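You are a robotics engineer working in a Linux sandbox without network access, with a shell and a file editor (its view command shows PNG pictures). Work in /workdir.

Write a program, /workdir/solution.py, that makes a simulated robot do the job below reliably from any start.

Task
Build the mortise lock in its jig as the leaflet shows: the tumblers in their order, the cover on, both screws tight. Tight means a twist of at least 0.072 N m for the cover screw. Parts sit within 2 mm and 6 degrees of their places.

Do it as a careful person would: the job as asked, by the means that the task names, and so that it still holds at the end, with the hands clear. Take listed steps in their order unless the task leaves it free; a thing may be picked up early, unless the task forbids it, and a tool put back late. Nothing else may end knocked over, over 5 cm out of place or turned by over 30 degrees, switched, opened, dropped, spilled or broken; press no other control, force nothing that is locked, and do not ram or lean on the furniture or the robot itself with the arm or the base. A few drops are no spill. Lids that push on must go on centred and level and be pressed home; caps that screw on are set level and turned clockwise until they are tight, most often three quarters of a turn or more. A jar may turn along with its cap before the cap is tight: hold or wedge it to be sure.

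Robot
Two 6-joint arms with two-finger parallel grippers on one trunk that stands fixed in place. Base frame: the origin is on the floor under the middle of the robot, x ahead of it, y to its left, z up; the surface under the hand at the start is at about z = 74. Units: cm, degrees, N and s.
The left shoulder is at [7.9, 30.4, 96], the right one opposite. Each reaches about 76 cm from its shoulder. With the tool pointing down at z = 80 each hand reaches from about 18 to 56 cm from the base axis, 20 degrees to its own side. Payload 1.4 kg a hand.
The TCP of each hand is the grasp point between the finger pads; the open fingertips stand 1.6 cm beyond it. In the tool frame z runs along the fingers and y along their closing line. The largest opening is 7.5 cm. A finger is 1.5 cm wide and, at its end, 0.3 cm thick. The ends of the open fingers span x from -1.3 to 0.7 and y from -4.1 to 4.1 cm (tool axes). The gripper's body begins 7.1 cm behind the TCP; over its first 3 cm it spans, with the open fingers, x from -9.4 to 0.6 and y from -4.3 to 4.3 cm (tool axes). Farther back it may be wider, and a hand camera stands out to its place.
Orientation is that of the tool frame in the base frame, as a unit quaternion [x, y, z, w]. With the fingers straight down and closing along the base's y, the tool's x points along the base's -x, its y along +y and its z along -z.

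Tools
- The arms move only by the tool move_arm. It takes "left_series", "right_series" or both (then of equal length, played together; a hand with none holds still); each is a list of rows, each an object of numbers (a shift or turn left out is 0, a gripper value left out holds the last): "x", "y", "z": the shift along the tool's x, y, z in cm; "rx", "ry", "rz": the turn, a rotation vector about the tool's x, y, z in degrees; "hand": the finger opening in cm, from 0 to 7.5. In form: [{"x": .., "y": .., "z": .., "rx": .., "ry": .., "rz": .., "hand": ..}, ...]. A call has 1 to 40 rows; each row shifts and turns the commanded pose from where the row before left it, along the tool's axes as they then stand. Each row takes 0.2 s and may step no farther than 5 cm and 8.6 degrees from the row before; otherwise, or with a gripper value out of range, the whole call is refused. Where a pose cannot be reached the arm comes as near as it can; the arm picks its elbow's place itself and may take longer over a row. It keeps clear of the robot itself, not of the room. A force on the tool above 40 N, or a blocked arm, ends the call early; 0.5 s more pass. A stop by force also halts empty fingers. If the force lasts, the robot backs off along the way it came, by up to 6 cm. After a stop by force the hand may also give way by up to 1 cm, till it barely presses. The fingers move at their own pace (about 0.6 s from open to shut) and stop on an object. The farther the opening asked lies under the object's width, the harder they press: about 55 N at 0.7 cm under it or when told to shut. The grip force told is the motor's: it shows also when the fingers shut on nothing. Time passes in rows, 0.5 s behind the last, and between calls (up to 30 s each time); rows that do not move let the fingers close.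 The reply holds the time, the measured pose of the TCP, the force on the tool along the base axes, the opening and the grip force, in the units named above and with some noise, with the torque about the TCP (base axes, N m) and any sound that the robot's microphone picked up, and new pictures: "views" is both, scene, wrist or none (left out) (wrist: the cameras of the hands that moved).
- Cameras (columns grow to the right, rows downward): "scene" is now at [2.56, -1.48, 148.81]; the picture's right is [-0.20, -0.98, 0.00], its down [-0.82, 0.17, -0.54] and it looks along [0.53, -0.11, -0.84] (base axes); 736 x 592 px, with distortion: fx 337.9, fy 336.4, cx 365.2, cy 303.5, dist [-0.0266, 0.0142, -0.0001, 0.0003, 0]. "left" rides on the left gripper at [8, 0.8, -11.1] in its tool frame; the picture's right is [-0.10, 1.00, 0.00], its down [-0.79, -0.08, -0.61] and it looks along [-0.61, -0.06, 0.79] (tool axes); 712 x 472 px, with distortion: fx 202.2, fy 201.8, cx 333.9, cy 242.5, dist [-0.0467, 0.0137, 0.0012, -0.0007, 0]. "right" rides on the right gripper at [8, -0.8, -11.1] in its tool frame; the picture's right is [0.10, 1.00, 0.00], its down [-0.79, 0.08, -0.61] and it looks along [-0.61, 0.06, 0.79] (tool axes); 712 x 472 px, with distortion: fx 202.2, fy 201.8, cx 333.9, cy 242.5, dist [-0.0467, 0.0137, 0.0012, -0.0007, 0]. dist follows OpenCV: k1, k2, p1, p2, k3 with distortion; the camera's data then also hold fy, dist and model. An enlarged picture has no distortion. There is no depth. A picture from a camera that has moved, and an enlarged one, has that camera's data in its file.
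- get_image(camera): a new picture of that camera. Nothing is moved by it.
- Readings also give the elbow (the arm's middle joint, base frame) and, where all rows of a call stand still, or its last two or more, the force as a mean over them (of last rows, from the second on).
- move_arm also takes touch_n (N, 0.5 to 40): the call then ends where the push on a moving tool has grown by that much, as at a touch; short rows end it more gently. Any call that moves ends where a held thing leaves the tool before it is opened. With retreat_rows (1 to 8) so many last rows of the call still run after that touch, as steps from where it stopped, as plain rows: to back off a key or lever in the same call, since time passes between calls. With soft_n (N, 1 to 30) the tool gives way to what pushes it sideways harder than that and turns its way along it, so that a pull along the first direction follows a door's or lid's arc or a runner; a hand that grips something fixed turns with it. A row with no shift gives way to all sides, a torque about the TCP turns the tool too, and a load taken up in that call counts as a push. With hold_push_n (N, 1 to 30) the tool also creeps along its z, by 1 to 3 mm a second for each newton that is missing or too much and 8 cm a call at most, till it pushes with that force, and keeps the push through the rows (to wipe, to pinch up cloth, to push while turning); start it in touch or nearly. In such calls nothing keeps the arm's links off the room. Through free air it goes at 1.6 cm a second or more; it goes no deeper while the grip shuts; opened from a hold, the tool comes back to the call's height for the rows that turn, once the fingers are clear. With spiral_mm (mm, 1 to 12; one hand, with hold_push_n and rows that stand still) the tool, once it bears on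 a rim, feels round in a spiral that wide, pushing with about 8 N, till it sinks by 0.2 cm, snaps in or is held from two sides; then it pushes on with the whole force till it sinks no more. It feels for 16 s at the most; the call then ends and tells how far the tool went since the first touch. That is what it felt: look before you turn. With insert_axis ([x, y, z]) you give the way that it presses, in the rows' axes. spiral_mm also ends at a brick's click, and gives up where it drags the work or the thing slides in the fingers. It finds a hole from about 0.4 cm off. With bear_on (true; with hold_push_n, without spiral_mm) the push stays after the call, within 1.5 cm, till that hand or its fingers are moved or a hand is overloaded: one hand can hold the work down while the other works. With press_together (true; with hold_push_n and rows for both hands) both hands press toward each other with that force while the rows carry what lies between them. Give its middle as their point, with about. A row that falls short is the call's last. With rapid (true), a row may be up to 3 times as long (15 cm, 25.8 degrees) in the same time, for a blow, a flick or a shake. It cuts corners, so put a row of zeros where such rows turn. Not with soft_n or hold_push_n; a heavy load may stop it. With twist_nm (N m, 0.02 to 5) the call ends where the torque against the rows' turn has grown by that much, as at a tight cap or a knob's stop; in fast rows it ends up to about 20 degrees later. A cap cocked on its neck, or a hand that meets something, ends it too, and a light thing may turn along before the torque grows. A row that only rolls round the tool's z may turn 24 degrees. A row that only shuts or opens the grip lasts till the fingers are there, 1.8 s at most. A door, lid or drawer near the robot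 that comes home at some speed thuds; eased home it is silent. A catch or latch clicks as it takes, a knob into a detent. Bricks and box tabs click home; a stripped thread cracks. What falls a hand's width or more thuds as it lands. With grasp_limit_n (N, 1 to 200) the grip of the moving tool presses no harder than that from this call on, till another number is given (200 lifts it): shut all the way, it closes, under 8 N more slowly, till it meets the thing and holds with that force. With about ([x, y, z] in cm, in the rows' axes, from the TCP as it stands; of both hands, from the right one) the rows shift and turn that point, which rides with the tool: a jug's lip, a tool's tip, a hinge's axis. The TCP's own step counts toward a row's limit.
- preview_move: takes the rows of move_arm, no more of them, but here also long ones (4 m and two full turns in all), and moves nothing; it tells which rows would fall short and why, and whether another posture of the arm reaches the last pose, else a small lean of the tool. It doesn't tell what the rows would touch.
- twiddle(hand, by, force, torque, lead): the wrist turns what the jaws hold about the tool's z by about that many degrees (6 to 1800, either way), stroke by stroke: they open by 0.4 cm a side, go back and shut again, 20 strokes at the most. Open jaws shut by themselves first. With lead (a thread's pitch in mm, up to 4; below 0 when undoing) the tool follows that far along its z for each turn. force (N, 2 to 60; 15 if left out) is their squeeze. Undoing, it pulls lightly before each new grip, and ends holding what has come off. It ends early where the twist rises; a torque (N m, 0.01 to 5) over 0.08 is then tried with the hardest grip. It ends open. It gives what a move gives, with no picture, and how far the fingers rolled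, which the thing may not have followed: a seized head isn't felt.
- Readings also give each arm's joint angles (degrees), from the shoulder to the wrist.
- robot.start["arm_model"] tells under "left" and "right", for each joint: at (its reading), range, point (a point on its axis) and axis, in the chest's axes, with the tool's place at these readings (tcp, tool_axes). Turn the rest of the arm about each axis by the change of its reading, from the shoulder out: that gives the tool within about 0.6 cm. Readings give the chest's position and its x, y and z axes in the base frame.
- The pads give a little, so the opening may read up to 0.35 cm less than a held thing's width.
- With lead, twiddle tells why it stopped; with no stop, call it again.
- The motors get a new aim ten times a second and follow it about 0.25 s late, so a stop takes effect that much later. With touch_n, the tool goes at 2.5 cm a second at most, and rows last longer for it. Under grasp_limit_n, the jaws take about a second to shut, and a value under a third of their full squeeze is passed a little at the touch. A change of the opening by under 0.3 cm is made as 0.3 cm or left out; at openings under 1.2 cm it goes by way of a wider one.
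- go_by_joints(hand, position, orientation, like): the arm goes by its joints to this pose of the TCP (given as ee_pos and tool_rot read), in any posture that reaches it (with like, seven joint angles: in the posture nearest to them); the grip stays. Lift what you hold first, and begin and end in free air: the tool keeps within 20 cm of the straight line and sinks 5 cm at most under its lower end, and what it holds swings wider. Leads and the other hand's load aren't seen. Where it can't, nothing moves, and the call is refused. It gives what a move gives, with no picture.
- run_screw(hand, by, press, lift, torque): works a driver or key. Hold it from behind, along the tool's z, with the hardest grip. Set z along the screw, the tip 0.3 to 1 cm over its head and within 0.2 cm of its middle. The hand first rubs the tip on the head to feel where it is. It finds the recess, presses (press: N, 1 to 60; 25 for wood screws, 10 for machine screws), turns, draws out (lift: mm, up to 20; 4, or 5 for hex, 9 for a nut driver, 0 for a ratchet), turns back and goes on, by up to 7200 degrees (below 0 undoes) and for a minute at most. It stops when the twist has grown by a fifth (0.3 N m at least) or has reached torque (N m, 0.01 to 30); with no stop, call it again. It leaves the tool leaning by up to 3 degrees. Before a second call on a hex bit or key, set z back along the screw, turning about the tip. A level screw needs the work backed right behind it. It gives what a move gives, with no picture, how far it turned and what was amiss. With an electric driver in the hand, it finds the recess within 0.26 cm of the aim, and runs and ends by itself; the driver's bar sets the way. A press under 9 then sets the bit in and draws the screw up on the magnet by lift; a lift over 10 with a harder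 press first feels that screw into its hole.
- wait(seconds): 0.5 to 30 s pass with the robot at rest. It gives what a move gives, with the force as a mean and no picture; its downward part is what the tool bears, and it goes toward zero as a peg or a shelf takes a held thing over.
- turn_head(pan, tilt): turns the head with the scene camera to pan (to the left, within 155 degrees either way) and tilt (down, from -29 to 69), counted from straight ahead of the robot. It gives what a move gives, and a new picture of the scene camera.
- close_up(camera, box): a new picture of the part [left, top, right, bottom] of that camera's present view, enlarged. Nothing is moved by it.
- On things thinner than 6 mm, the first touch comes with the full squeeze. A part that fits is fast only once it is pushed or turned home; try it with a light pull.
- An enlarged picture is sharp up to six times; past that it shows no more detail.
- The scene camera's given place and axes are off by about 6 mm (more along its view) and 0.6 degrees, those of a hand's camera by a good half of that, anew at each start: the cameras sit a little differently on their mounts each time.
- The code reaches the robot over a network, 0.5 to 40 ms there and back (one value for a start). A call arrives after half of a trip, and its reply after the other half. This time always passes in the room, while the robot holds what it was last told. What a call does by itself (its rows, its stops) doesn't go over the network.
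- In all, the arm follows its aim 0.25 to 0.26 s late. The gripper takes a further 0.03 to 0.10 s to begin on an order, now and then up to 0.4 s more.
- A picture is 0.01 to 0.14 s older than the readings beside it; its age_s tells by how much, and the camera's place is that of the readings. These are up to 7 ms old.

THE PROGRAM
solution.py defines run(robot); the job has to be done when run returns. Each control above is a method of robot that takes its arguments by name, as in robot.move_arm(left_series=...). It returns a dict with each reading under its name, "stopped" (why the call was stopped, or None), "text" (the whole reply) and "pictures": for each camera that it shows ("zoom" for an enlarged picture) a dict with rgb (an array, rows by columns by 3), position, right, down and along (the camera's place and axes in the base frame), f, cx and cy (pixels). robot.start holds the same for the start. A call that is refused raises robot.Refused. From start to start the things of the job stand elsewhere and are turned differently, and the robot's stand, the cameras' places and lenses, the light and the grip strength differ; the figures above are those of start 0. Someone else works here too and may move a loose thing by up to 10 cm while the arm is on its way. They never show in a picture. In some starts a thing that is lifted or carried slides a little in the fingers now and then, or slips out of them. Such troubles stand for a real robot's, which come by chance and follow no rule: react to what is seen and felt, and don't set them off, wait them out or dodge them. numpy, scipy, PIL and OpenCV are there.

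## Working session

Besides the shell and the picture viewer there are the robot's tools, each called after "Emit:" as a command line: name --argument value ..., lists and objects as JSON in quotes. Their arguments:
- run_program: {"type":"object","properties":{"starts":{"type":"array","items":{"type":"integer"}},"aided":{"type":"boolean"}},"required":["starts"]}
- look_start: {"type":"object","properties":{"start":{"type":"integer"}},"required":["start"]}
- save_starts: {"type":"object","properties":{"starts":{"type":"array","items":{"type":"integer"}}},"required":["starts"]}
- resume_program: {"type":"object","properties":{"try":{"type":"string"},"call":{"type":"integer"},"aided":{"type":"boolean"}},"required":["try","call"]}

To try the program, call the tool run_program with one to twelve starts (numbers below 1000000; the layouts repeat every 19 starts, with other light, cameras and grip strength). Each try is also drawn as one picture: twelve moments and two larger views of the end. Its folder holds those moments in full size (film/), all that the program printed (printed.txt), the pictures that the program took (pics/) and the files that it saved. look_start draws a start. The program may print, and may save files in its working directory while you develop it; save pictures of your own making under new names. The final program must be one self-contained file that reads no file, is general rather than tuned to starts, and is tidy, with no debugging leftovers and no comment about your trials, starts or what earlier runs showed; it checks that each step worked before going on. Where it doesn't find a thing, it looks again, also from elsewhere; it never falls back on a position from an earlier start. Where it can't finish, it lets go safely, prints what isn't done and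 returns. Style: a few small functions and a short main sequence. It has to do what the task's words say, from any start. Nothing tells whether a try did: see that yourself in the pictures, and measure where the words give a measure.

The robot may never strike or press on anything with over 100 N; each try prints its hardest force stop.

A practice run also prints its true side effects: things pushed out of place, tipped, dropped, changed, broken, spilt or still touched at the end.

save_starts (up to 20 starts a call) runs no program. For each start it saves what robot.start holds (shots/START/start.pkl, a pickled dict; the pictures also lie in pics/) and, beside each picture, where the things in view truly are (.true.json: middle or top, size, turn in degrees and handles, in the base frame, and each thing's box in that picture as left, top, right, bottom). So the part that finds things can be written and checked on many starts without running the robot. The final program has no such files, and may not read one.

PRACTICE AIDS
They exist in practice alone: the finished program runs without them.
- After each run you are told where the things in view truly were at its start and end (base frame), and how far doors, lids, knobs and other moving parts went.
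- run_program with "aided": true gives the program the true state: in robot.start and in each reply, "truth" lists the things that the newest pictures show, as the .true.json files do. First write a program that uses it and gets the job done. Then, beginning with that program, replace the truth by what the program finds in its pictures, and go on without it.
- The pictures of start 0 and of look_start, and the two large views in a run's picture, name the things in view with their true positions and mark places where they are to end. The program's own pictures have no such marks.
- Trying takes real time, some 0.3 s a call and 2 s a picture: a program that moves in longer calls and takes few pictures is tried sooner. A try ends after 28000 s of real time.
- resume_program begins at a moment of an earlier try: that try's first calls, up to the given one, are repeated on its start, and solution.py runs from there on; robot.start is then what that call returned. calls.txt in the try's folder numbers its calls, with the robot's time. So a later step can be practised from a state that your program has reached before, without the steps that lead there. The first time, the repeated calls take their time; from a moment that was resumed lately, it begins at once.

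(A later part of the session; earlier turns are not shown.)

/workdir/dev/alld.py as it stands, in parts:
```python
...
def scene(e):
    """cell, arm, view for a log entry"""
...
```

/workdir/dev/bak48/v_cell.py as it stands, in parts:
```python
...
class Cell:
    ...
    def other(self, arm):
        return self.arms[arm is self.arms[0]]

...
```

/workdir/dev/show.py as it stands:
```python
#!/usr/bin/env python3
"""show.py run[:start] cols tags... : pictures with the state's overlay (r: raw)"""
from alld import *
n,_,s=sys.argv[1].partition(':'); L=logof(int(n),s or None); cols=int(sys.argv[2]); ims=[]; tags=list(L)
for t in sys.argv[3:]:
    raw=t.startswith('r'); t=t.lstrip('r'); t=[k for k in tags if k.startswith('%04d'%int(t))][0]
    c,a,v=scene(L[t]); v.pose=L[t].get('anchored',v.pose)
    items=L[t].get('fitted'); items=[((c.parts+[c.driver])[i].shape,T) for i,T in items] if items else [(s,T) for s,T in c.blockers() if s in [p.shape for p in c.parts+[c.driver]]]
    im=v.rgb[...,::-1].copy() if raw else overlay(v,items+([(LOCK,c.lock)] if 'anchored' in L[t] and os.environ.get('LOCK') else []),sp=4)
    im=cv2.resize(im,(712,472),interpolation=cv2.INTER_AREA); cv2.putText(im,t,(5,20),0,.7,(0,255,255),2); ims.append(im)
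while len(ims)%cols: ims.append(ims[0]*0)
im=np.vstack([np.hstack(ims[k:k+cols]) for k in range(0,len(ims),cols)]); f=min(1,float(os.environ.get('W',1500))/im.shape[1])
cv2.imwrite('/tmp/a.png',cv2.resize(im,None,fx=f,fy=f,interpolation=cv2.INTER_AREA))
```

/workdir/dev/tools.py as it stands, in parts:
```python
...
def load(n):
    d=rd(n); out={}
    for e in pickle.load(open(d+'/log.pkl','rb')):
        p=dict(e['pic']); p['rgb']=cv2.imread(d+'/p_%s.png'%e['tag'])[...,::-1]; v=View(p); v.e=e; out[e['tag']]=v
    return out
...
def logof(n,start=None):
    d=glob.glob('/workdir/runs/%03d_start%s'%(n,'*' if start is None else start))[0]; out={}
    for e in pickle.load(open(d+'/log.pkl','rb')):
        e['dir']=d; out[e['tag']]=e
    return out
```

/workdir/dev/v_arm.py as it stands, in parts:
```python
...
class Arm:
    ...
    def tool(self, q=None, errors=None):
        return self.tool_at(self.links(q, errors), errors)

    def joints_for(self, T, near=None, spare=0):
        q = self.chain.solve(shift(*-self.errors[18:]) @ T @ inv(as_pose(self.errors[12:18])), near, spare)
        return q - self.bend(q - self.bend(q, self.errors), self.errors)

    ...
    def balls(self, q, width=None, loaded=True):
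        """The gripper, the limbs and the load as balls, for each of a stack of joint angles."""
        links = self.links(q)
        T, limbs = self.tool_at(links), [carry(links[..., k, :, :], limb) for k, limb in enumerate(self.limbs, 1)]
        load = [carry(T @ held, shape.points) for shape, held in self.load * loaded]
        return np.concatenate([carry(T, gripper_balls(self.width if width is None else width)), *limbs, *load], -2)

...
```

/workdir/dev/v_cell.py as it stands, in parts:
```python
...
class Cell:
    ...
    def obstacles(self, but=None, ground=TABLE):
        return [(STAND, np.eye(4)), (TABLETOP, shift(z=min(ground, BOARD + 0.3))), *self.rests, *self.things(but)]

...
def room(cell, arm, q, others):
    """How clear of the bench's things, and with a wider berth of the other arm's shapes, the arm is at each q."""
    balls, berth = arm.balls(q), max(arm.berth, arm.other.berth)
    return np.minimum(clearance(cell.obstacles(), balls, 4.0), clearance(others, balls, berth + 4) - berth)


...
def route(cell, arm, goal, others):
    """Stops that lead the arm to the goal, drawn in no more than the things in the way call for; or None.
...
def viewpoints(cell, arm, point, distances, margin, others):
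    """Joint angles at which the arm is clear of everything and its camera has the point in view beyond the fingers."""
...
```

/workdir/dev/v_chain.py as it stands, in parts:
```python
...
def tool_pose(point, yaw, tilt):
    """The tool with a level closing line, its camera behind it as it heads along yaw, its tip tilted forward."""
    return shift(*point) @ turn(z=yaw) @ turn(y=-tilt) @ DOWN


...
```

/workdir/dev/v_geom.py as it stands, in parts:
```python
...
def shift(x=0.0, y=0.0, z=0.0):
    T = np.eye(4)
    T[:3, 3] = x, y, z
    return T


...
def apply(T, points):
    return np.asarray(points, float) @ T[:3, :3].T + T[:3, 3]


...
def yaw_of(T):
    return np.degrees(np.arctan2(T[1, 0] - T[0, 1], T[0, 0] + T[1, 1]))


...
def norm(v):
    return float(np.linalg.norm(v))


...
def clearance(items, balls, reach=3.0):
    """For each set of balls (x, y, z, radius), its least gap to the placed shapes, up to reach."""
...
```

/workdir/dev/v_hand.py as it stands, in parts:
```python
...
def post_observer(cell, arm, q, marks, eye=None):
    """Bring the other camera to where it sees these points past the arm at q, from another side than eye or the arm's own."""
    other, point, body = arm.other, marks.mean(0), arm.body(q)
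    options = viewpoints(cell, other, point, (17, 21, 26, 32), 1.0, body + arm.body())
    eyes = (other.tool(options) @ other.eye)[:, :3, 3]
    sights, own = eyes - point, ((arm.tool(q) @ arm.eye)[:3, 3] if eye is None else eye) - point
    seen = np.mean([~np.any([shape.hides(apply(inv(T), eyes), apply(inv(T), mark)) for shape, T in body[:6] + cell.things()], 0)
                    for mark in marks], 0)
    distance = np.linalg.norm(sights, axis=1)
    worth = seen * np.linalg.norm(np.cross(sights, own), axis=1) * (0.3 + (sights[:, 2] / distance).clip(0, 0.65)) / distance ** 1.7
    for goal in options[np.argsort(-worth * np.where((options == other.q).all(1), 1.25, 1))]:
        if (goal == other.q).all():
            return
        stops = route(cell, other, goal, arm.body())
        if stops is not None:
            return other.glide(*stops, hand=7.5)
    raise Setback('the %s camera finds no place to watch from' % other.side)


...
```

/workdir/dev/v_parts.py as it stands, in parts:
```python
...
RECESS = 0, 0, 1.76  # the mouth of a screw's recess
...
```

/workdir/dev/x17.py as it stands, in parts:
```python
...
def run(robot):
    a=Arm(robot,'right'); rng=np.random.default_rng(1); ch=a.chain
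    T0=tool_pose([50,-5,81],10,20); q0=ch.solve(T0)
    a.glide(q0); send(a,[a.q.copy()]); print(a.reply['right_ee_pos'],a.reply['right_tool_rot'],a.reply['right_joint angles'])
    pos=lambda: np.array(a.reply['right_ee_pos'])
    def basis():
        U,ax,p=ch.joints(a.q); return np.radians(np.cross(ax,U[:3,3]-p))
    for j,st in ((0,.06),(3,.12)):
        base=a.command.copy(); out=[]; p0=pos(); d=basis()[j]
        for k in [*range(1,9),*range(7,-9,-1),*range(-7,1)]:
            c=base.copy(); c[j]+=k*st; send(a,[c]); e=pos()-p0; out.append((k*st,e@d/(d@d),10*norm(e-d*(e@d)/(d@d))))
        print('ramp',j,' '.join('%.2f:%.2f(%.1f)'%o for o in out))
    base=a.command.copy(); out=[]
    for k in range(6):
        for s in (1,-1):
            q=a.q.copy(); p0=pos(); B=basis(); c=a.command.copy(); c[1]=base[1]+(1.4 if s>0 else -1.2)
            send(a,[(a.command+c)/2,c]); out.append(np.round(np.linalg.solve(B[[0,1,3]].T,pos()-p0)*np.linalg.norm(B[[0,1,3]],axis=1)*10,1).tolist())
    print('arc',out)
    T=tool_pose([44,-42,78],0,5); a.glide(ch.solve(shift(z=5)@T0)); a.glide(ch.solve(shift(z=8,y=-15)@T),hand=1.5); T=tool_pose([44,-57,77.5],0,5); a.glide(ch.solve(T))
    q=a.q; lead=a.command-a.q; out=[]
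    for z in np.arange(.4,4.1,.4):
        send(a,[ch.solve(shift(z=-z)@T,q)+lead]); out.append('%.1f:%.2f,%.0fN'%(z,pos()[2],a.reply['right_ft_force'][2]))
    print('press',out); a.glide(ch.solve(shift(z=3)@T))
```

```bash
cd /workdir/dev; cat v_drive.py v_job.py x_log.py x_log2.py x35.py
```

```text
# ---------------------------------------------------------------- driving the screws

DRIVEN = 0.4  # how high a screw's tip is in the lock once its head bears on the cover
PULL_OUT = 1, 2.5, 4, 5.5, 7, 8.2  # heights by which the driver leaves its rack


def ease_of_driving(cell, arm, screw, G):
    """ease for each turn of the driver over a screw (rows) and each grasp on it (columns)."""
    poses = cell.lock @ shift(*screw.seat[:2, 3], -1) @ inv(TIP) @ screw.same
    return ease(cell, arm, cell.driver, poses[:, None], G, np.full(len(G), 4.2))


def plan_driver(cell):
    """The best arm and grasp for the driver."""
    driver = cell.driver
    G, widths, _ = driver.grasps
    merit = np.array([ease(cell, arm, driver, driver.pose, G, widths + driver.opening)
                      + sum(ease_of_driving(cell, arm, screw, G).max(0) for screw in cell.screws) for arm in cell.arms])
    if not np.isfinite(merit).any():
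        raise Setback('the driver cannot be reached')
    side, k = np.unravel_index(merit.argmax(), merit.shape)
    return cell.arms[side], G[k]


def sight_driver(cell, arm):
    """Note how the driver sits in the fingers, where it turns easily; returns its pose."""
    return check_load(cell, arm, cell.driver, [arm.look(*load_view(arm))], turns=(0, -5, 5, -10, 10))


def take_driver(cell):
    """Close in on the driver, looking twice, and draw it straight up out of its rack. Returns the arm."""
    driver = cell.driver
    if driver.pose is None:
        take_stock(cell)
    arm, G = plan_driver(cell)
    travel(cell, arm, arm.joints_for(driver.pose @ G @ shift(z=-10)), hand=7.5)
    for reach, back in (3, 4), (1, 0):
        T, quality = refine([arm.look(driver.middle, 11)], DRIVER, driver.pose, shift(*driver.middle), (1, 1, 0.5, 1.5, 1.5, 5),
                            cell.blockers(but=driver), reach)
        if quality < 0.55:
            driver.pose = None
            raise Setback('the driver is not where it was')
        driver.pose = T
        arm.move(T @ G @ shift(z=-back), pace=2)
    arm.move(T @ G)
    arm.grip(0)
    if abs(arm.width - 4.2) > 0.3:
        arm.grip(7.5)
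        arm.move(T @ G @ shift(z=-10), pace=2)
        raise Setback('the fingers did not close on the driver')
    arm.load, driver.pose = [(DRIVER, inv(arm.tool()) @ T)], None
    for height in PULL_OUT:
        arm.move(tool_for(arm, T, height))
    for _ in range(3):
        if (sight_driver(cell, arm) - T)[2, 3] > driver.entry + 0.8:
            return arm
        arm.move(tool_for(arm, T, PULL_OUT[-1] + 0.3))
    raise Setback('the driver does not come out of its rack')


def sight_bit(cell, arm, screw):
    """Let the other camera look at the bit and the screw from two sides, and note where both are."""
    other, head, driver = arm.other, apply(screw.pose, RECESS), arm.tool() @ arm.load[0][1]
    views = watch(cell, [other], head + [0, 0, 1.5], 4.5)
    post_observer(cell, arm, arm.q, np.linspace(head - [0, 0, 0.3], head + [0, 0, 4], 5), views[0].pose[:3, 3])
    views += watch(cell, [other], head + [0, 0, 1.5], 4.5)
    fits = [refine(views, DRIVER, driver, driver @ TIP, (0.5, 0.5, 0.4, 0.7, 0.7, 0.5), cell.things(), reach) for reach in (0.8, 2)]
    driver, quality = max(fits, key=lambda f: f[1])
    if quality < 0.55:
        raise Setback('the bit is not to be seen')
    arm.load = [(DRIVER, inv(arm.tool()) @ driver)]
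    tips = [cell.lock @ shift(*screw.seat[:2, 3], DRIVEN + z) for z in (0, 0.25, 0.5, 0.75)]
    fits = [refine(views, SCREW, T, T, (0.05, 0.05, 0.12, 4, 4, 1), cell.blockers(but=screw), 0.1) for T in tips]
    fits.append(refine(views, SCREW, tips[-1], tips[-1], (0.1, 0.1, 0.2, 8, 8, 1), cell.blockers(but=screw), 0.3, LEANS[:9]))
    screw.pose = max(fits, key=lambda f: f[1])[0]


def tighten(cell, arm, screw):
    """Press the driver onto a screw till its clutch clicks and the head is seen to bear on the cover."""
    def bit_at(height):
        return tool_for(arm, shift(*apply(screw.pose, RECESS)) @ inv(TIP) @ rotation, height)
    merit = ease_of_driving(cell, arm, screw, inv(arm.load[0][1])[None])[:, 0]
    rotation, clicked = turn(z=yaw_of(cell.lock)) @ screw.same[merit.argmax()], False
    travel(cell, arm, arm.joints_for(bit_at(3.5), spare=3))
    post_observer(cell, arm, arm.reach(bit_at(1.3)), apply(screw.pose, np.linspace((0, 0, 1.5), (0, 0, 6), 5)))
    for _ in range(7):
        sight_driver(cell, arm)
        arm.settle(bit_at(0), 0.25, 0.3, above=1.3)
        sight_bit(cell, arm, screw)
        say('  screw',as_six(inv(cell.lock)@screw.pose)) # DEBUG
        if clicked and (inv(cell.lock) @ screw.pose)[2, 3] < DRIVEN + 0.15:
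            screw.tight = True
            return arm.move(bit_at(3.5))
        arm.settle(bit_at(0), 0.08, 0.17, above=0.35, tries=10)
        arm.press((bit_at(-0.3), (0, 0, -2)), (bit_at(-0.6), (0, 0, -13)), sink=(arm.tool() - bit_at(-0.1))[2, 3], hold=24)
        clicked |= 'click' in arm.reply['text']
        say('  drive',clicked,((arm.tool()-bit_at(0))@arm.tip)[:3,3],rotvec(arm.tool()@inv(bit_at(0))),arm.reply[arm.side+'_ft_force']) # DEBUG
        arm.follow(np.linspace(arm.command, arm.q, 4))
        arm.lift(1.8)
    raise Setback('the %s does not get tight' % screw.name)


def put_driver_back(cell, arm):
    """Look at the rack from a step back, feel for its hole, lower the driver into it and let go."""
    driver = cell.driver
    travel(cell, arm, arm.joints_for(tool_for(arm, cell.rack @ shift(x=-10) @ driver.seat, PULL_OUT[-1] + 0.5)))
    view = arm.look(apply(cell.rack, (0, -3, 3)), 12)
    check_load(cell, arm, driver, [view], turns=(0, -5, 5))
    rack, quality = refine([view], RACK, cell.rack, cell.rack, (1, 1, 0.3, 0.7, 0.7, 5), arm.body(), 3)
    if quality < 0.45:
        raise Setback('the rack is not to be seen')
    cell.rack = rack
    for angle, distance in [(0, 0), *product(range(0, 360, 60), [0.55]), *product(range(0, 360, 30), [1.1])]:
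        home = shift(*apply(turn(z=angle), (distance, 0, 0)) + rack[:3, 3]) @ turn(z=yaw_of(rack)) @ driver.seat
        arm.move(tool_for(arm, home, PULL_OUT[-1]), pace=2)
        arm.settle(tool_for(arm, home, driver.entry), 0.15, 0.3, above=0.6)
        arm.press((tool_for(arm, home, driver.entry - 2), (0, 0, -0.5)), sink=1.0)
        say('  rack',((arm.tool()-tool_for(arm,home))@arm.tip)[:3,3]) # DEBUG
        if ((arm.tool() - tool_for(arm, home)) @ arm.tip)[2, 3] < driver.entry - 1:
            break
        arm.follow([arm.q])
    else:
        raise Setback('the driver does not go into its rack')
    for height in 3, 1.5, 0, -0.2:
        arm.move(tool_for(arm, home, height))
    arm.grip(7.5)
    arm.load, driver.pose = [], home
    arm.move(arm.tool() @ shift(z=-10), pace=2)


# ---------------------------------------------------------------- the job

def holder(cell, part):
    """The arm that has a part in its fingers, if any. One that has slipped out over the lock is looked for there."""
    for arm in cell.arms:
        if arm.load:
            arm.grip(0, part.squeeze)
            if arm.width > 0.2:
                return arm
            print('The %s has slipped out.' % part.name)
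            point, arm.load, part.tumbled = load_view(arm)[0], [], len(part.bases) > 1
            arm.lift(HOVER, hand=4)
            if cell.over_lock(point):
                spot(cell, arm, part, np.r_[point[:2], cell.lock[2, 3] + 1], 5)


def deliver(cell, arm, part, goal):
    """Take the held part to a seat or a place on the bench; with no goal, anywhere that is free."""
    if goal is None:
        set_aside(cell, arm, part)
    elif cell.over_lock(goal[:3, 3]):
        put_in(cell, arm, part, goal)
    else:
        put_down(cell, arm, part, goal)


def shift_part(cell, part, choose):
    """Carry a part once, as choose plans it. One that a setback has left in the fingers gets a second chance at its goal."""
    arm = holder(cell, part)
    if arm:
        goal, part.goal = part.goal, None
        return deliver(cell, arm, part, goal)
    if part.pose is None:
        search_for(cell, part)
    plan = not part.done and approach(cell, part, choose)
    if plan:
        arm, G, width, goal = plan
        grasp(cell, arm, part, G, width, goal)
        deliver(cell, arm, part, goal)


def uncover(cell):
    """Lay the cover elsewhere if it lies on other parts, or may be hiding a tumbler."""
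    cover, others = cell.cover, [p for p in cell.parts if p is not cell.cover and p.shape is not SCREW]
    if cover.pose is None or any(clearance([(COVER, cover.pose)], carry(p.pose, p.shape.points)) < 1.5 if p.pose is not None
                                 else p.raised for p in others):
        shift_part(cell, cover, choose_relay)
        take_stock(cell)


def fit_part(cell, part):
    """Take a part to its seat, by way of better places on the bench where no one grasp serves."""
    for _ in range(6):
        shift_part(cell, part, choose_move)
        if part.done:
            return
    raise Setback('the %s cannot be taken in a way that suits its seat' % part.name)


def drive_screws(cell):
    """Take the driver, tighten both screws with it, and put it back."""
    arm = holder(cell, cell.driver) or take_driver(cell)
    for screw in cell.screws:
        if not screw.tight:
            tighten(cell, arm, screw)
    put_driver_back(cell, arm)


def persist(cell, step, *subject):
    """Go through a step, and take it up again after each setback, a few times over."""
    for left in range(8, -1, -1):
        try:
            step(cell, *subject)
            break
        except (Setback, cell.robot.Refused) as setback:
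            say(trace()) # DEBUG
            print('Setback:', setback)
            if not left:
                raise Setback(setback)
    for arm in cell.arms:
        arm.berth = BERTH


def stand_down(cell):
    """Put down whatever a hand still holds, and move the hands clear."""
    for arm in cell.arms:
        if arm.load and arm.width > 0.2:
            part = next(p for p in [*cell.parts, cell.driver] if p.shape is arm.load[0][0] and p.pose is None)
            put_driver_back(cell, arm) if part is cell.driver else set_aside(cell, arm, part)
        arm.load = []
    park(cell)


def run(robot):
    cell = Cell(robot)
    try:
        persist(cell, take_stock)
        for arm in cell.arms:
            persist(cell, calibrate, arm)
        mark('uncover') # DEBUG
        persist(cell, uncover)
        for part in cell.parts:
            mark(part.name) # DEBUG
            if part is cell.screws[0]:
                persist(cell, take_stock)
            persist(cell, fit_part, part)
        mark('driver') # DEBUG
        persist(cell, drive_screws)
    except Setback as setback:
        print('Giving up:', setback)
    except Exception: say(trace()) # DEBUG
    mark('end') # DEBUG
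    try:
        persist(cell, stand_down)
    except Setback as setback:
        print('The hands are not clear:', setback)
    undone = ['fit the ' + p.name for p in cell.parts if not p.done] + ['tighten the ' + s.name for s in cell.screws if not s.tight]
    print('Not done: ' + ', '.join(undone) if undone else 'The lock is built.')


import sys,pickle,time,builtins,traceback
np.set_printoptions(suppress=True,linewidth=200,precision=2)
LOG=[]; CELL=[None]; T0=time.time()
def keep(v,tag,**k):
    LOG.append(dict(tag=tag,f=v.f,centre=v.centre,pose=v.pose,**k)); v.tag=tag
    cv2.imwrite('p_%s.jpg'%tag,v.rgb[...,::-1],[cv2.IMWRITE_JPEG_QUALITY,97])
    return v
def snap():
    c=CELL[0]
    return dict(lock=c.lock,leaflet=c.leaflet,rack=c.rack,rests=[s.corners for s,_ in c.rests],parts=[(p.pose,p.done) for p in c.parts+[c.driver]],
        arms=[dict(q=a.q,command=a.command,width=a.width,errors=a.errors,eye=a.eye,fixes=list(a.fixes),load=[([p.shape for p in c.parts+[c.driver]].index(s),h) for s,h in a.load]) for a in c.arms],calls=NCALL[0])
def restore(c,s,move=True):
    c.lock,c.leaflet,c.rack=s['lock'],s['leaflet'],s['rack']; c.rests=[(Shape(x),np.eye(4)) for x in s['rests']]
    if c.rack is not None: c.driver.pose=c.rack@c.driver.seat
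    for p,(T,d) in zip(c.parts+[c.driver],s['parts']): p.pose,p.done=T,d
    for a,d in zip(c.arms,s['arms']):
        a.q,a.command,a.width,a.errors,a.eye,a.fixes=d['q'],d['command'],d['width'],d['errors'],d['eye'],d['fixes']; a.load=[((c.parts+[c.driver])[i].shape,h) for i,h in d['load']]
NCALL=[0]
class Counting:
    def __init__(s,r): s.r=r; s.start=r.start; s.Refused=r.Refused
    def __getattr__(s,n):
        f=getattr(s.r,n)
        def g(*a,**k):
            NCALL[0]+=1; out=f(*a,**k)
            if out.get('stopped'): say('  STOPPED',n,out['stopped'])
            return out
        return g
def trace(): return ' < '.join('%s:%d'%(f.name,f.lineno) for f in traceback.extract_tb(sys.exc_info()[2])[::-1] if f.name!='g')+' '+repr(sys.exc_info()[1])
def save():
    pickle.dump(LOG,open('log.pkl','wb'))
OUT=open('log.txt','w')
def say(*a): builtins.print('[%d %.0fs]'%(NCALL[0],time.time()-T0),*a,file=OUT,flush=True)
_look=Arm.look
def look(self,point,radius):
    return keep(_look(self,point,radius),'%04d%s'%(NCALL[0],self.side[0]),state=snap(),point=point,radius=radius)
Arm.look=look
_survey=survey
def survey(robot): return keep(_survey(robot),'%04dtop'%NCALL[0],state=snap())
_init=Cell.__init__
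def init(self,robot):
    _init(self,Counting(robot)); CELL[0]=self
    pickle.dump(dict(robot.start,pictures={k:dict(p,rgb=np.zeros(p['rgb'].shape[:2]+(0,))) for k,p in robot.start['pictures'].items()}),open('start.pkl','wb'))
Cell.__init__=init
_vol=view_of_lock
def view_of_lock(cell,arm,point,radius,*a,**k):
    before=arm.tool()@arm.eye; v,q=_vol(cell,arm,point,radius,*a,**k)
    say('lock',v.tag,'q %.2f'%q,as_six(shift(*-np.array(point))@v.pose@inv(before)@shift(*point))); LOG[-1]['anchored']=v.pose
    return v,q
_ff=find_fingers
def find_fingers(arm):
    e=arm.eye; _ff(arm); say('eye',as_six(arm.eye@inv(e)))


def traced(name,show):
    f=globals()[name]
    def g(*a,**k):
        t=time.time(); out=f(*a,**k)
        try: say(name,*show(out,*a,**k))
        except Exception as e: say(name,'??',repr(e))
        return out
    globals()[name]=g
def tilt_of(T): return np.degrees(np.arccos(np.clip(abs(T[2,2]),0,1)))
def gdesc(T):
    h=np.degrees(np.arctan2(-T[0,1],T[1,1])); return 'h%.0f t%.0f'%(h,np.degrees(np.arcsin(T[0,2]*np.cos(np.radians(h))+T[1,2]*np.sin(np.radians(h)))))
traced('choose_move',lambda o,c,p,*a,**k:[p.name,None] if o is None else [p.name,o[0].side,'w',o[2],'pick',gdesc(p.pose@o[1]),'place',gdesc(o[3]@o[1]),'e%.0f'%o[0].joints_for(o[3]@o[1])[2]])
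def fitted(v,s,T):
    if s is RACK: return 'rack'
    for e in LOG[-4:]:
        if e['tag'] in [x.tag for x in v]: e['fitted']=[([p.shape for p in CELL[0].parts+[CELL[0].driver]].index(SCREW if s is SCREW_GLINT else s),T)]
    return ','.join(x.tag for x in v)
traced('refine',lambda o,v,s,T,*a,**k:[fitted(v,s,o[0]),'q %.2f'%o[1],as_six(shift(*-apply(T,s.middle))@o[0]@inv(T)@shift(*apply(T,s.middle)))])
traced('spot',lambda o,c,a,p,*r:[p.name,o,*([p.middle,'yaw %.0f'%yaw_of(p.pose),'down',-p.pose[2,:3]] if o else [])])
traced('seated',lambda o,p,T,s,*a:[o,as_six(shift(*-apply(s,p.shape.middle))@T@inv(s)@shift(*apply(s,p.shape.middle)))])
traced('post_observer',lambda o,c,a,q,m,*e:[gdesc(a.other.tool()),((a.other.tool()@a.other.eye)[:3,3]-m.mean(0)).round(),'own',((a.tool(q)@a.eye)[:3,3]-m.mean(0)).round()])
_settle=Arm.settle
def settle(self,T,*a,**k):
    seq=[]; f=self.follow
    def g(path,*b,**kk):
        r=f(path,*b,**kk); seq.append(','.join('%.0f'%x for x in ((self.tool()-T)@self.tip)[:3,3]*100)); return r
    self.follow=g
    try: _settle(self,T,*a,**k)
    finally: del self.follow
    say('  settle',' '.join(seq))
Arm.settle=settle
_grip=Arm.grip
def grip(self,w,*a,**k):
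    _grip(self,w,*a,**k); say('  grip',round(w,2),self.width,self.reply[self.side+'_gripper_force'])
Arm.grip=grip
def mark(tag): LOG.append(dict(tag=tag,state=snap())); say('=====',tag); save()
def resumed(robot,n,tag,start='*'):
    import glob
    cell=Cell.__new__(Cell); d=glob.glob('/workdir/runs/%03d_start%s'%(n,start))[0]
    class R: start=pickle.load(open(d+'/start.pkl','rb'))
    _init(cell,R); CELL[0]=cell; cell.robot=Counting(robot); pickle.dump(R.start,open('start.pkl','wb'))
    L={e['tag']:e for e in pickle.load(open(d+'/log.pkl','rb'))}; restore(cell,L[tag]['state']); NCALL[0]=L[tag]['state']['calls']
    for a in cell.arms: a.robot=cell.robot
    e=[e for t,e in L.items() if t.endswith('top')][-1]
    cell.top=keep(View(dict(rgb=cv2.imread(d+'/p_%s.jpg'%e['tag'])[...,::-1],f=e['f'],cx=e['centre'][0],cy=e['centre'][1]),e['pose']),e['tag'],state=snap())
    return cell


def run(robot):
    cell=resumed(robot,48,'0785l',59); arm=cell.arms[1]; screw=cell.screws[0]
    def bit_at(height): return tool_for(arm, shift(*apply(screw.pose, RECESS)) @ inv(TIP) @ rotation, height)
    try:
        arm.grip(0); q=arm.q; arm.look(*load_view(arm)); say('dq',arm.q-q)
        rotation=turn(z=yaw_of(arm.tool()@arm.load[0][1]))
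        for trial in range(2):
            sight_driver(cell,arm)
            arm.settle(bit_at(0), 0.25, 0.3, above=1.3)
            sight_bit(cell, arm, screw)
            arm.settle(bit_at(0), 0.08, 0.17, above=0.35, tries=10)
            q0=arm.reach(bit_at(-0.3)); held=arm.load; L=arm.levers(); say('q0',q0,'lev z',L[:,2],arm.reply['right_ft_force'],arm.reply['right_ft_torque'])
            arm.press((bit_at(-0.3), (0, 0, -2)), sink=(arm.tool() - bit_at(-0.1))[2, 3])
            for F in 2,4,6,8,10,13:
                cmd=q0+(GIVE+trial*arm.errors[6:12])*np.degrees(L@[0,0,-F])/100
                arm.follow(np.vstack([np.linspace(arm.command,cmd,4)[1:],cmd,cmd,cmd]),touching=True)
                say('F',F,'cmd-q',arm.command-arm.q,'q-q0',arm.q-q0,'tip',((arm.tool()-bit_at(0))@arm.tip)[:3,3],arm.reply['right_ft_force'],arm.reply['right_ft_torque'],arm.reply['text'][-90:].replace('\n',' ') if 'ound' in arm.reply['text'] else '')
                T=sight_driver(cell,arm); arm.load=held
                v=watch(cell,[arm.other],apply(screw.pose,RECESS)+[0,0,1.5],4.5)
            arm.follow(np.linspace(arm.command, arm.q, 4)); arm.lift(1.8)
    except Exception: say(trace())
    mark('end')
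```

```bash
cd /workdir/dev; cat alld.py; cat lg; head -20 ../runs/050_start59/log.txt; cat t7.py; cat t14.py
```

```text
from tools import *
for n in 'v_geom v_case v_parts v_chain v_arm v_scene v_kit v_cell v_hand v_drive v_job'.split():
    if os.path.exists('/workdir/dev/'+n+'.py'): exec(compile(open('/workdir/dev/'+n+'.py').read(),n,'exec'))
import tools; tools.View=View
def restore(c,s):
    c.lock,c.leaflet,c.rack=s['lock'],s['leaflet'],s['rack']; c.rests=[(Shape(x),np.eye(4)) for x in s['rests']]
    if c.rack is not None: c.driver.pose=c.rack@c.driver.seat
    for p,(T,d) in zip(c.parts+[c.driver],s['parts']): p.pose,p.done=T,d
    for a,d in zip(c.arms,s['arms']):
        a.q,a.command,a.width,a.errors,a.eye,a.fixes=d['q'],d['command'],d['width'],d['errors'],d['eye'],d['fixes']; a.load=[((c.parts+[c.driver])[i].shape,h) for i,h in d['load']]
def scene(e):
    """cell, arm, view for a log entry"""
    class R: start=pickle.load(open('/workdir/shots/0/start.pkl','rb'))
    if os.path.exists(e['dir']+'/start.pkl'): R.start=pickle.load(open(e['dir']+'/start.pkl','rb'))
    c=Cell(R); restore(c,e['state'])
    if 'f' not in e: return c,None,None
    v=View(dict(rgb=cv2.imread(e['dir']+'/p_%s.jpg'%e['tag'])[...,::-1],f=e['f'],cx=e['centre'][0],cy=e['centre'][1]),e['pose'])
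    a=c.arms[e['tag'][-1]=='r']; a.look=lambda *x: v
    return c,a,v
#!/bin/bash
# lg run[_startN] [grep -v pattern]
cat /workdir/runs/$1*/log.txt | grep -v "${2:- lock 0\|refine}" | sed 's/^\[\([0-9]*\) [0-9]*s\]/\1/; s/\[ /[/g; s/ 0\./ ./g; s/-0\./-./g; s/\[0\./[./g' | tr -s ' ' | cut -c1-220
[786 1s]   grip 0 4.19 53.5
[787 2s] dq [ 0.01 -0.24  0.24 -0.08  0.11  0.15]
[788 3s] refine 0788r q 0.80 [-0.03 -0.06  0.01 -0.23  0.18 -0.19]
[788 3s]   settle 
[789 4s] lock 0789l q 0.78 [ 0.2   0.14 -0.22  0.59  0.06  0.2 ]
[790 40s] post_observer h-11 t61 [-22.  18.  15.] own [ -6. -11.  13.]
[791 41s] lock 0791l q 0.75 [-0.27 -0.16 -0.56  0.15 -0.07 -0.16]
[791 42s] refine 0789l,0791l q 0.86 [ 0.02  0.   -0.25 -0.02  0.17  0.03]
[791 42s] refine 0789l,0791l q 0.86 [ 0.02  0.   -0.25 -0.02  0.17  0.03]
[791 42s] refine 0789l,0791l q 0.84 [-0.01 -0.03  0.37  1.88  0.1   0.01]
[791 42s] refine 0789l,0791l q 0.84 [-0.01 -0.02  0.14  1.55 -0.1  -0.  ]
[791 42s] refine 0789l,0791l q 0.84 [-0.01 -0.01 -0.09  1.06 -0.63 -0.01]
[791 42s] refine 0789l,0791l q 0.83 [-0.01 -0.01 -0.31  0.28 -1.38 -0.03]
[791 43s] refine 0789l,0791l q 0.84 [-0.01 -0.01 -0.34  1.4  -0.54  0.01]
[801 64s]   settle 5,-9,9 -27,10,11 25,20,71 36,11,46 7,-7,18 -14,8,10 20,-1,38 23,2,56 -12,12,18 25,20,62
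[801 64s] q0 [ 27.93  31.26  97.74 -12.43  61.14  -8.22] lev z [ 0.   -0.93 -0.69 -0.29 -0.06  0.03] [0.4, 0.7, -2.5] [0.03, 0.01, -0.03]
[803 91s] F 2 cmd-q [ 0.17 -0.    0.83  0.72  1.03 -0.12] q-q0 [ 0.02  0.17 -0.63  0.6  -0.61 -0.07] tip [-0.09  0.21 -0.17] [3.5, 0.2, -0.2] [-0.13, 0.21, 0.02] 
[804 92s] refine 0804r q 0.78 [ 0.02 -0.11 -0.06 -0.5   0.11  0.09]
[805 95s] lock 0805l q 0.78 [-0.01 -0.01  0.05  0.08 -0.24 -0.18]
[806 114s] F 4 cmd-q [ 0.05  2.73  1.5   2.06  1.24 -0.34] q-q0 [ 0.07  0.3  -0.51  0.42 -0.44 -0.1 ] tip [-0.09  0.18 -0.34] [-1.7, -1.3, 1.8] [-0.14, 0.16, 0.0] 
from alld import *
def gdesc(T):
    h=np.degrees(np.arctan2(-T[0,1],T[1,1])); return 'h%.0f t%.0f'%(h,np.degrees(np.arcsin(T[0,2]*np.cos(np.radians(h))+T[1,2]*np.sin(np.radians(h)))))
class R:
    start=pickle.load(open('/workdir/shots/0/start.pkl','rb'))
T=tops()
for s in (map(int,sys.argv[1:]) if sys.argv[1:] else T):
    c=Cell(R); top=T[s](); import alld
    alld.survey=lambda r: top; alld.park=lambda c: None
    f='/tmp/stock%d.pkl'%s
    if os.path.exists(f):
        d=pickle.load(open(f,'rb')); c.top=top; c.lock,c.leaflet,c.rack=d[:3]; c.rests=[(Shape(x),np.eye(4)) for x in d[3]]
        for p,P in zip(c.parts,d[4]): p.pose=P
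    else:
        try: take_stock(c)
        except Setback as e: print(s,e); continue
        pickle.dump((c.lock,c.leaflet,c.rack,[x.corners for x,_ in c.rests],[p.pose for p in c.parts]),open(f,'wb'))
    out=[]; t0=time.time()
    for p in c.parts:
        seats=c.lock@p.seat@np.array(p.same); o=''
        if p.pose is None: o='MISSING'
        else:
            for k in range(4):
                try: pl=choose_move(c,p,seats)
                except Setback: o+=' NONE %s'%p.middle[:2].round(); break
                o+=pl[0].side[0]
                if (pl[3]==seats).all((1,2)).any():
                    e=pl[0].joints_for(pl[3]@pl[1])[2]
                    if e<60: o+=' e%.0f'%e
                    break
                p.pose=pl[3]
            else: o+=' FAIL'
        if len(o)>1: out.append(p.name+' '+o)
        p.pose=seats[0]; p.done=True
    print(s,'%.0fs'%(time.time()-t0),'; '.join(out),flush=True)
from alld import *
import alld
NAMES={'switch':'bolt switch','motor':'clutch motor','latch':'latch bolt','spring':'bolt spring','follower':'spindle follower','cam':'throw cam','rocker':'return rocker','cover':'mortise cover'}
class R: start=pickle.load(open('/workdir/shots/0/start.pkl','rb'))
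T=tops(); notes=[]
alld.say=lambda *a: notes.append(" ".join(map(str,a[1:])))
for s in map(int,sys.argv[1:]):
    c=Cell(R); top=T[s](); alld.survey=lambda r: top; alld.park=lambda c: None; t0=time.time(); notes.clear()
    try: take_stock(c)
    except Setback as e: print(s,e); continue
    pickle.dump((c.lock,c.leaflet,c.rack,[x.corners for x,_ in c.rests],[p.pose for p in c.parts]),open('/tmp/stock%d.pkl'%s,'wb'))
    tr=truth(s); out=[]
    for p in c.parts:
        ks=[k for k in tr if k==NAMES.get(p.name,p.name) or p.shape is SCREW and k.startswith('cover screw')]
        if p.pose is None: out.append(p.name+' MISSING'); continue
        d=min([norm((p.middle-tr[k]['centre'])[:2]) for k in ks],default=-1)
        if d>2.2 or d<0 or not p.upright: out.append('%s off %.1f up %d'%(p.name,d,p.upright))
    print(s,'%.0fs'%(time.time()-t0),len(c.rests),notes,out,flush=True)
```

```bash
cd /workdir/dev; cat > /tmp/t.py <<'E'
from alld import *
import alld
alld.say=lambda *a: None
s=pickle.load(open('/workdir/runs/048_start59/start.pkl','rb'))
for k in 'position right down along'.split(): print(k,repr(s['pictures']['right'][k]))
print(s['right_ee_pos'],s['right_tool_rot'],s['right_joint angles'])
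L=logof(50,'59')
prev=None
for t,e in L.items():
    if 'state' in e: print(t,e['state']['arms'][0]['q'].round(2),e['state']['arms'][1]['q'].round(2))
E
PYTHONPATH=. python3 /tmp/t.py; cat ../runs/050_start59/calls.txt | tail -45 | cut -c1-160
```

```text
781 1408.5 s move_arm
782 1409.8 s move_arm
783 1411.6 s move_arm
784 1413.3 s move_arm
785 1413.3 s close_up
786 1414.3 s move_arm
787 1414.3 s close_up
788 1414.4 s close_up
789 1414.6 s close_up
790 1436.7 s move_arm
791 1436.8 s close_up
792 1440.3 s move_arm
793 1442.0 s move_arm
794 1443.7 s move_arm
795 1445.5 s move_arm
796 1447.2 s move_arm
797 1448.9 s move_arm
798 1450.8 s move_arm
799 1452.5 s move_arm
800 1454.2 s move_arm
801 1455.9 s move_arm
802 1457.7 s move_arm
803 1459.4 s move_arm
804 1459.4 s close_up
805 1459.6 s close_up
806 1461.5 s move_arm
807 1461.5 s close_up
808 1461.8 s close_up
809 1463.7 s move_arm
810 1463.7 s close_up
811 1463.9 s close_up
812 1465.9 s move_arm
813 1465.9 s close_up
814 1466.1 s close_up
815 1468.1 s move_arm
816 1468.1 s close_up
817 1468.3 s close_up
818 1470.2 s move_arm
819 1470.2 s close_up
820 1470.5 s close_up
821 1472.2 s move_arm
822 1473.5 s move_arm
823 1473.6 s close_up
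824 1475.6 s move_arm
825 1475.6 s close_upTraceback (most recent call last):
  File "/tmp/t.py", line 1, in <module>
    from alld import *
  File "/workdir/dev/alld.py", line 1, in <module>
    from tools import *
  File "/workdir/dev/tools.py", line 2, in <module>
    from v_geom import *
  File "/workdir/dev/v_geom.py", line 4, in <module>
    import cv2
ModuleNotFoundError: No module named 'cv2'
```

```bash
cd /workdir/dev; echo $PYTHONPATH; PYTHONPATH=$PYTHONPATH:. python3 /tmp/t.py; nproc; free -g | head -2
```

```text
position array([ 16.59, -49.36, 107.22])
right array([-0.091,  0.996, -0.009])
down array([0.789, 0.078, 0.61 ])
along array([ 0.608,  0.048, -0.792])
[24.71, -48.74, 96.15] [0.003, 1.0, -0.005, 0.0] [-38.8, 5.4, 0.0, 103.2, 71.1, 90.5, -38.4]
0011top [-20.82  25.84  80.97  74.64 102.33 110.64] [27.89 30.67 93.88 -7.83 61.02 -7.87]
0787r [-20.83  25.87  80.88  74.71 102.34 110.73] [27.87 30.43 94.16 -7.89 61.05 -7.85]
0788r [-20.83  25.87  80.88  74.71 102.34 110.73] [27.87 30.43 94.16 -7.89 61.05 -7.85]
0789l [-20.8   25.96  80.67  75.17 102.34 110.76] [27.87 30.43 94.16 -7.89 61.05 -7.85]
0791l [-25.37 -14.03 140.85 -11.    74.72  -6.58] [27.8  30.79 94.16 -7.95 61.07 -7.98]
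0804r [-25.54 -14.01 140.88 -10.83  74.5   -6.72] [ 27.94  31.2   97.45 -12.18  60.49  -8.12]
0805l [-25.48 -14.06 141.08 -11.13  74.66  -6.64] [ 27.94  31.2   97.45 -12.18  60.49  -8.12]
0807r [-25.54 -14.   140.9  -10.86  74.5   -6.72] [ 28.02  31.39  97.33 -11.98  60.71  -8.26]
0808l [-25.48 -14.06 141.08 -11.13  74.66  -6.64] [ 28.02  31.39  97.33 -11.98  60.71  -8.26]
0810r [-25.55 -14.02 140.92 -10.85  74.49  -6.73] [ 27.93  31.68  97.13 -11.95  60.65  -8.28]
0811l [-25.49 -14.07 141.11 -11.15  74.65  -6.64] [ 27.93  31.68  97.13 -11.95  60.65  -8.28]
0813r [-25.55 -14.02 140.92 -10.85  74.49  -6.73] [ 27.89  32.16  96.97 -12.29  60.44  -8.33]
0814l [-25.49 -14.07 141.11 -11.15  74.65  -6.64] [ 27.89  32.16  96.97 -12.29  60.44  -8.33]
0816r [-25.56 -14.03 140.95 -10.87  74.48  -6.73] [ 27.9   32.85  96.78 -12.88  60.29  -8.22]
0817l [-25.5  -14.1  141.13 -11.14  74.65  -6.65] [ 27.9   32.85  96.78 -12.88  60.29  -8.22]
0819r [-25.56 -14.03 140.95 -10.87  74.48  -6.73] [ 27.7   33.6   96.14 -12.88  59.1   -8.43]
0820l [-25.5  -14.1  141.13 -11.14  74.65  -6.65] [ 27.7   33.6   96.14 -12.88  59.1   -8.43]
0823r [-25.59 -14.04 140.96 -10.86  74.46  -6.74] [ 27.66  31.64  95.44 -10.79  58.3   -8.56]
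0825l [-25.5  -14.11 141.17 -11.17  74.64  -6.66] [ 27.85  30.97  96.59 -14.42  60.94  -6.11]
end [-25.5  -14.11 141.17 -11.17  74.64  -6.66] [ 27.85  30.97  96.59 -14.42  60.94  -6.11]
2
               total        used        free      shared  buff/cache   available
Mem:               3           0           3           0           0           3
```

```bash
cd /workdir/dev; sed -i 's/body\[:6\]/body[:7]/' v_hand.py; cat > /tmp/t.py <<'E'
from alld import *
import alld,time
alld.say=lambda *a: None
L=logof(50,'59')
c,a,v=scene(L['0825l']); arm=c.arms[1]; other=c.arms[0]
screw=c.screws[0]; head=apply(screw.pose,RECESS); marks=np.linspace(head - [0, 0, 0.3], head + [0, 0, 4], 5)
body=arm.body()
t=time.time()
o=viewpoints(c,other,marks.mean(0),(17,21,26,32),1.0,body+arm.body()); print(len(o),time.time()-t)
print(room(c,other,other.q[None],body), clearance(body,other.balls(other.q[None]),10), clearance(c.obstacles(),other.balls(other.q[None]),10))
for g in o[:10]:
    t=time.time(); print(g.round(),route(c,other,g,arm.body()) is not None,time.time()-t)
print([ (float(clearance([b],other.balls(other.q[None]),10)[0].round(1))) for b in body])
print(other.tool(),arm.tool())
E
PYTHONPATH=$PYTHONPATH:. python3 /tmp/t.py
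```

```text
0 1.177286148071289
[0.883] [9] [0]
[9.0, 10.0, 9.0, 10.0, 10.0, 10.0, 10.0, 10.0]
[[-0.484  0.185  0.855 44.315]
 [ 0.091  0.983 -0.162 17.881]
 [-0.87  -0.001 -0.492 95.547]
 [ 0.     0.     0.     1.   ]] [[-0.17  -0.843  0.511 54.322]
 [-0.258  0.538  0.802  3.693]
 [-0.951  0.005 -0.309 96.53 ]
 [ 0.     0.     0.     1.   ]]
```

```bash
cd /workdir/dev; cat >> /tmp/t.py <<'E'
point=marks.mean(0); print(point, c.lock[:3,3], c.leaflet[:3,3], yaw_of(c.leaflet))
arm=other
spots = np.array([apply(arm.eye, d * np.array([u, v, 1]) / norm([u, v, 1])) for u, v, d in product((-0.6, 0, 0.6), (-0.7, -0.35), (17,21,26,32))])
T = np.array([tool_pose(point, yaw, tilt) for yaw, tilt in product(range(-150, 151, 20), range(-15, 61, 15))])
q = arm.joints_for((T[:, None] @ np.array([shift(*-spot) for spot in spots])).reshape(-1, 4, 4))
print(len(q)); q=q[np.isfinite(q).all(1)]; print(len(q))
B=arm.balls(q)
for s,T in c.obstacles():
    g=clearance([(s,T)],B,4.0); 
    if (g<1).any(): print([k for k,v in globals().items() if v is s],(g<1).sum())
print('other',(clearance(body,B,10.0)<5.5).sum())
E
PYTHONPATH=$PYTHONPATH:. python3 /tmp/t.py | tail -9; ./show.py 50 2 r789 r791 r825 823
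```

```text
 [ 0.     0.     0.     1.   ]] [[-0.17  -0.843  0.511 54.322]
 [-0.258  0.538  0.802  3.693]
 [-0.951  0.005 -0.309 96.53 ]
 [ 0.     0.     0.     1.   ]]
[53.508  3.071 79.461] [57.258 -4.814 75.061] [69.893 -0.811 73.953] -2.2262294241733116
2304
664
['STAND', 's'] 664
other 599
```

View /tmp/a.png

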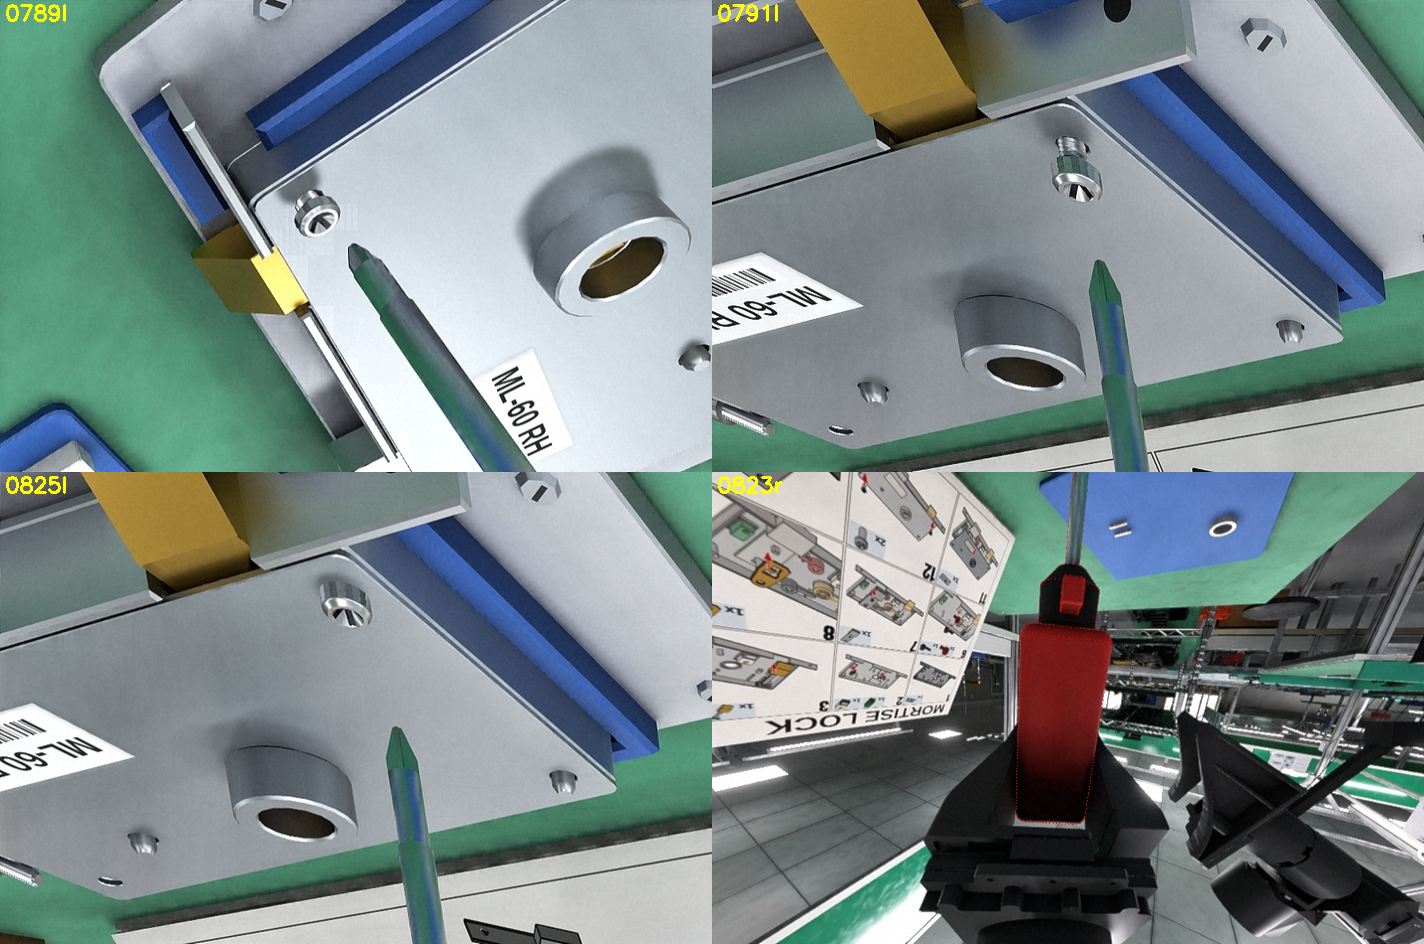

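```bash
cd /workdir/dev; grep -n "limbs\|shells" bak48/v_arm.py; grep -n "STAND" bak48/*.py v_*.py | cut -c1-200; python3 - <<'E'
import pickle,numpy as np
s=pickle.load(open('/workdir/shots/0/start.pkl','rb'))
print(np.array(s['arm_model']['left']['point']).round(1)+s['chest position']); print(np.array(s['arm_model']['left']['axis']).round(2)); print(s['arm_model']['left']['at'],s['arm_model']['left']['range'])
E
```

```text
25:        self.limbs = [Shape(np.vstack([box(-4, 4, -4, 4, -4, 4) + p for p in self.chain.points[k:k + 2]])) for k in (1, 2)]
75:        return [*self.hand(T), (CAMERA, T), *zip(self.limbs, links[1:]), *[(shape, T @ held) for shape, held in self.load]]
78:        """The gripper, the limbs and the load as balls, for each of a stack of joint angles."""
80:        limbs = [np.insert(np.linspace(p[..., k, :], p[..., k + 1, :], 6, axis=-2)[..., 1:, :], 3, 4.5, -1) for k in (1, 2)]
82:        return np.concatenate([carry(T, gripper_balls(self.width if width is None else width)), *limbs, *load], -2)
bak48/v_cell.py:27:        return [(STAND, np.eye(4)), (TABLETOP, shift(z=min(ground, BOARD + 0.3))), *self.rests, *self.things(but)]
bak48/v_parts.py:40:STAND, TABLETOP = Shape(box(-20, 16, -41.5, 41.5, 86.5, 90.5)), Shape(box(0, 120, -120, 120, -70, 0))
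v_cell.py:28:        return [(STAND, np.eye(4)), (TABLETOP, shift(z=min(ground, BOARD + 0.3))), *self.rests, *self.things(but)]
v_parts.py:41:STAND, TABLETOP = Shape(box(-20, 16, -41.5, 41.5, 86.5, 90.5)), Shape(box(0, 120, -120, 120, -70, 0))
[[  6.   30.   91.9]
 [  8.   30.4  96. ]
 [  8.   30.4  96. ]
 [ 11.2  31.2 122.2]
 [ 35.7  36.8 120.2]
 [ 39.5  37.7 112.7]
 [ 35.6  36.9 109.2]]
[[ 0.    0.   -1.  ]
 [-0.22  0.97  0.  ]
 [ 0.    0.    0.  ]
 [-0.22  0.97  0.  ]
 [-0.22  0.97  0.  ]
 [ 0.97  0.22 -0.01]
 [ 0.01 -0.01  1.  ]]
[-12.94, 7.3, 0.0, 101.05, 72.22, 90.91, -12.65] [[-148.0, 173.0], [-88.0, 118.0], [0.0, 0.0], [2.0, 175.0], [-88.0, 88.0], [2.0, 178.0], [-118.0, 118.0]]
```

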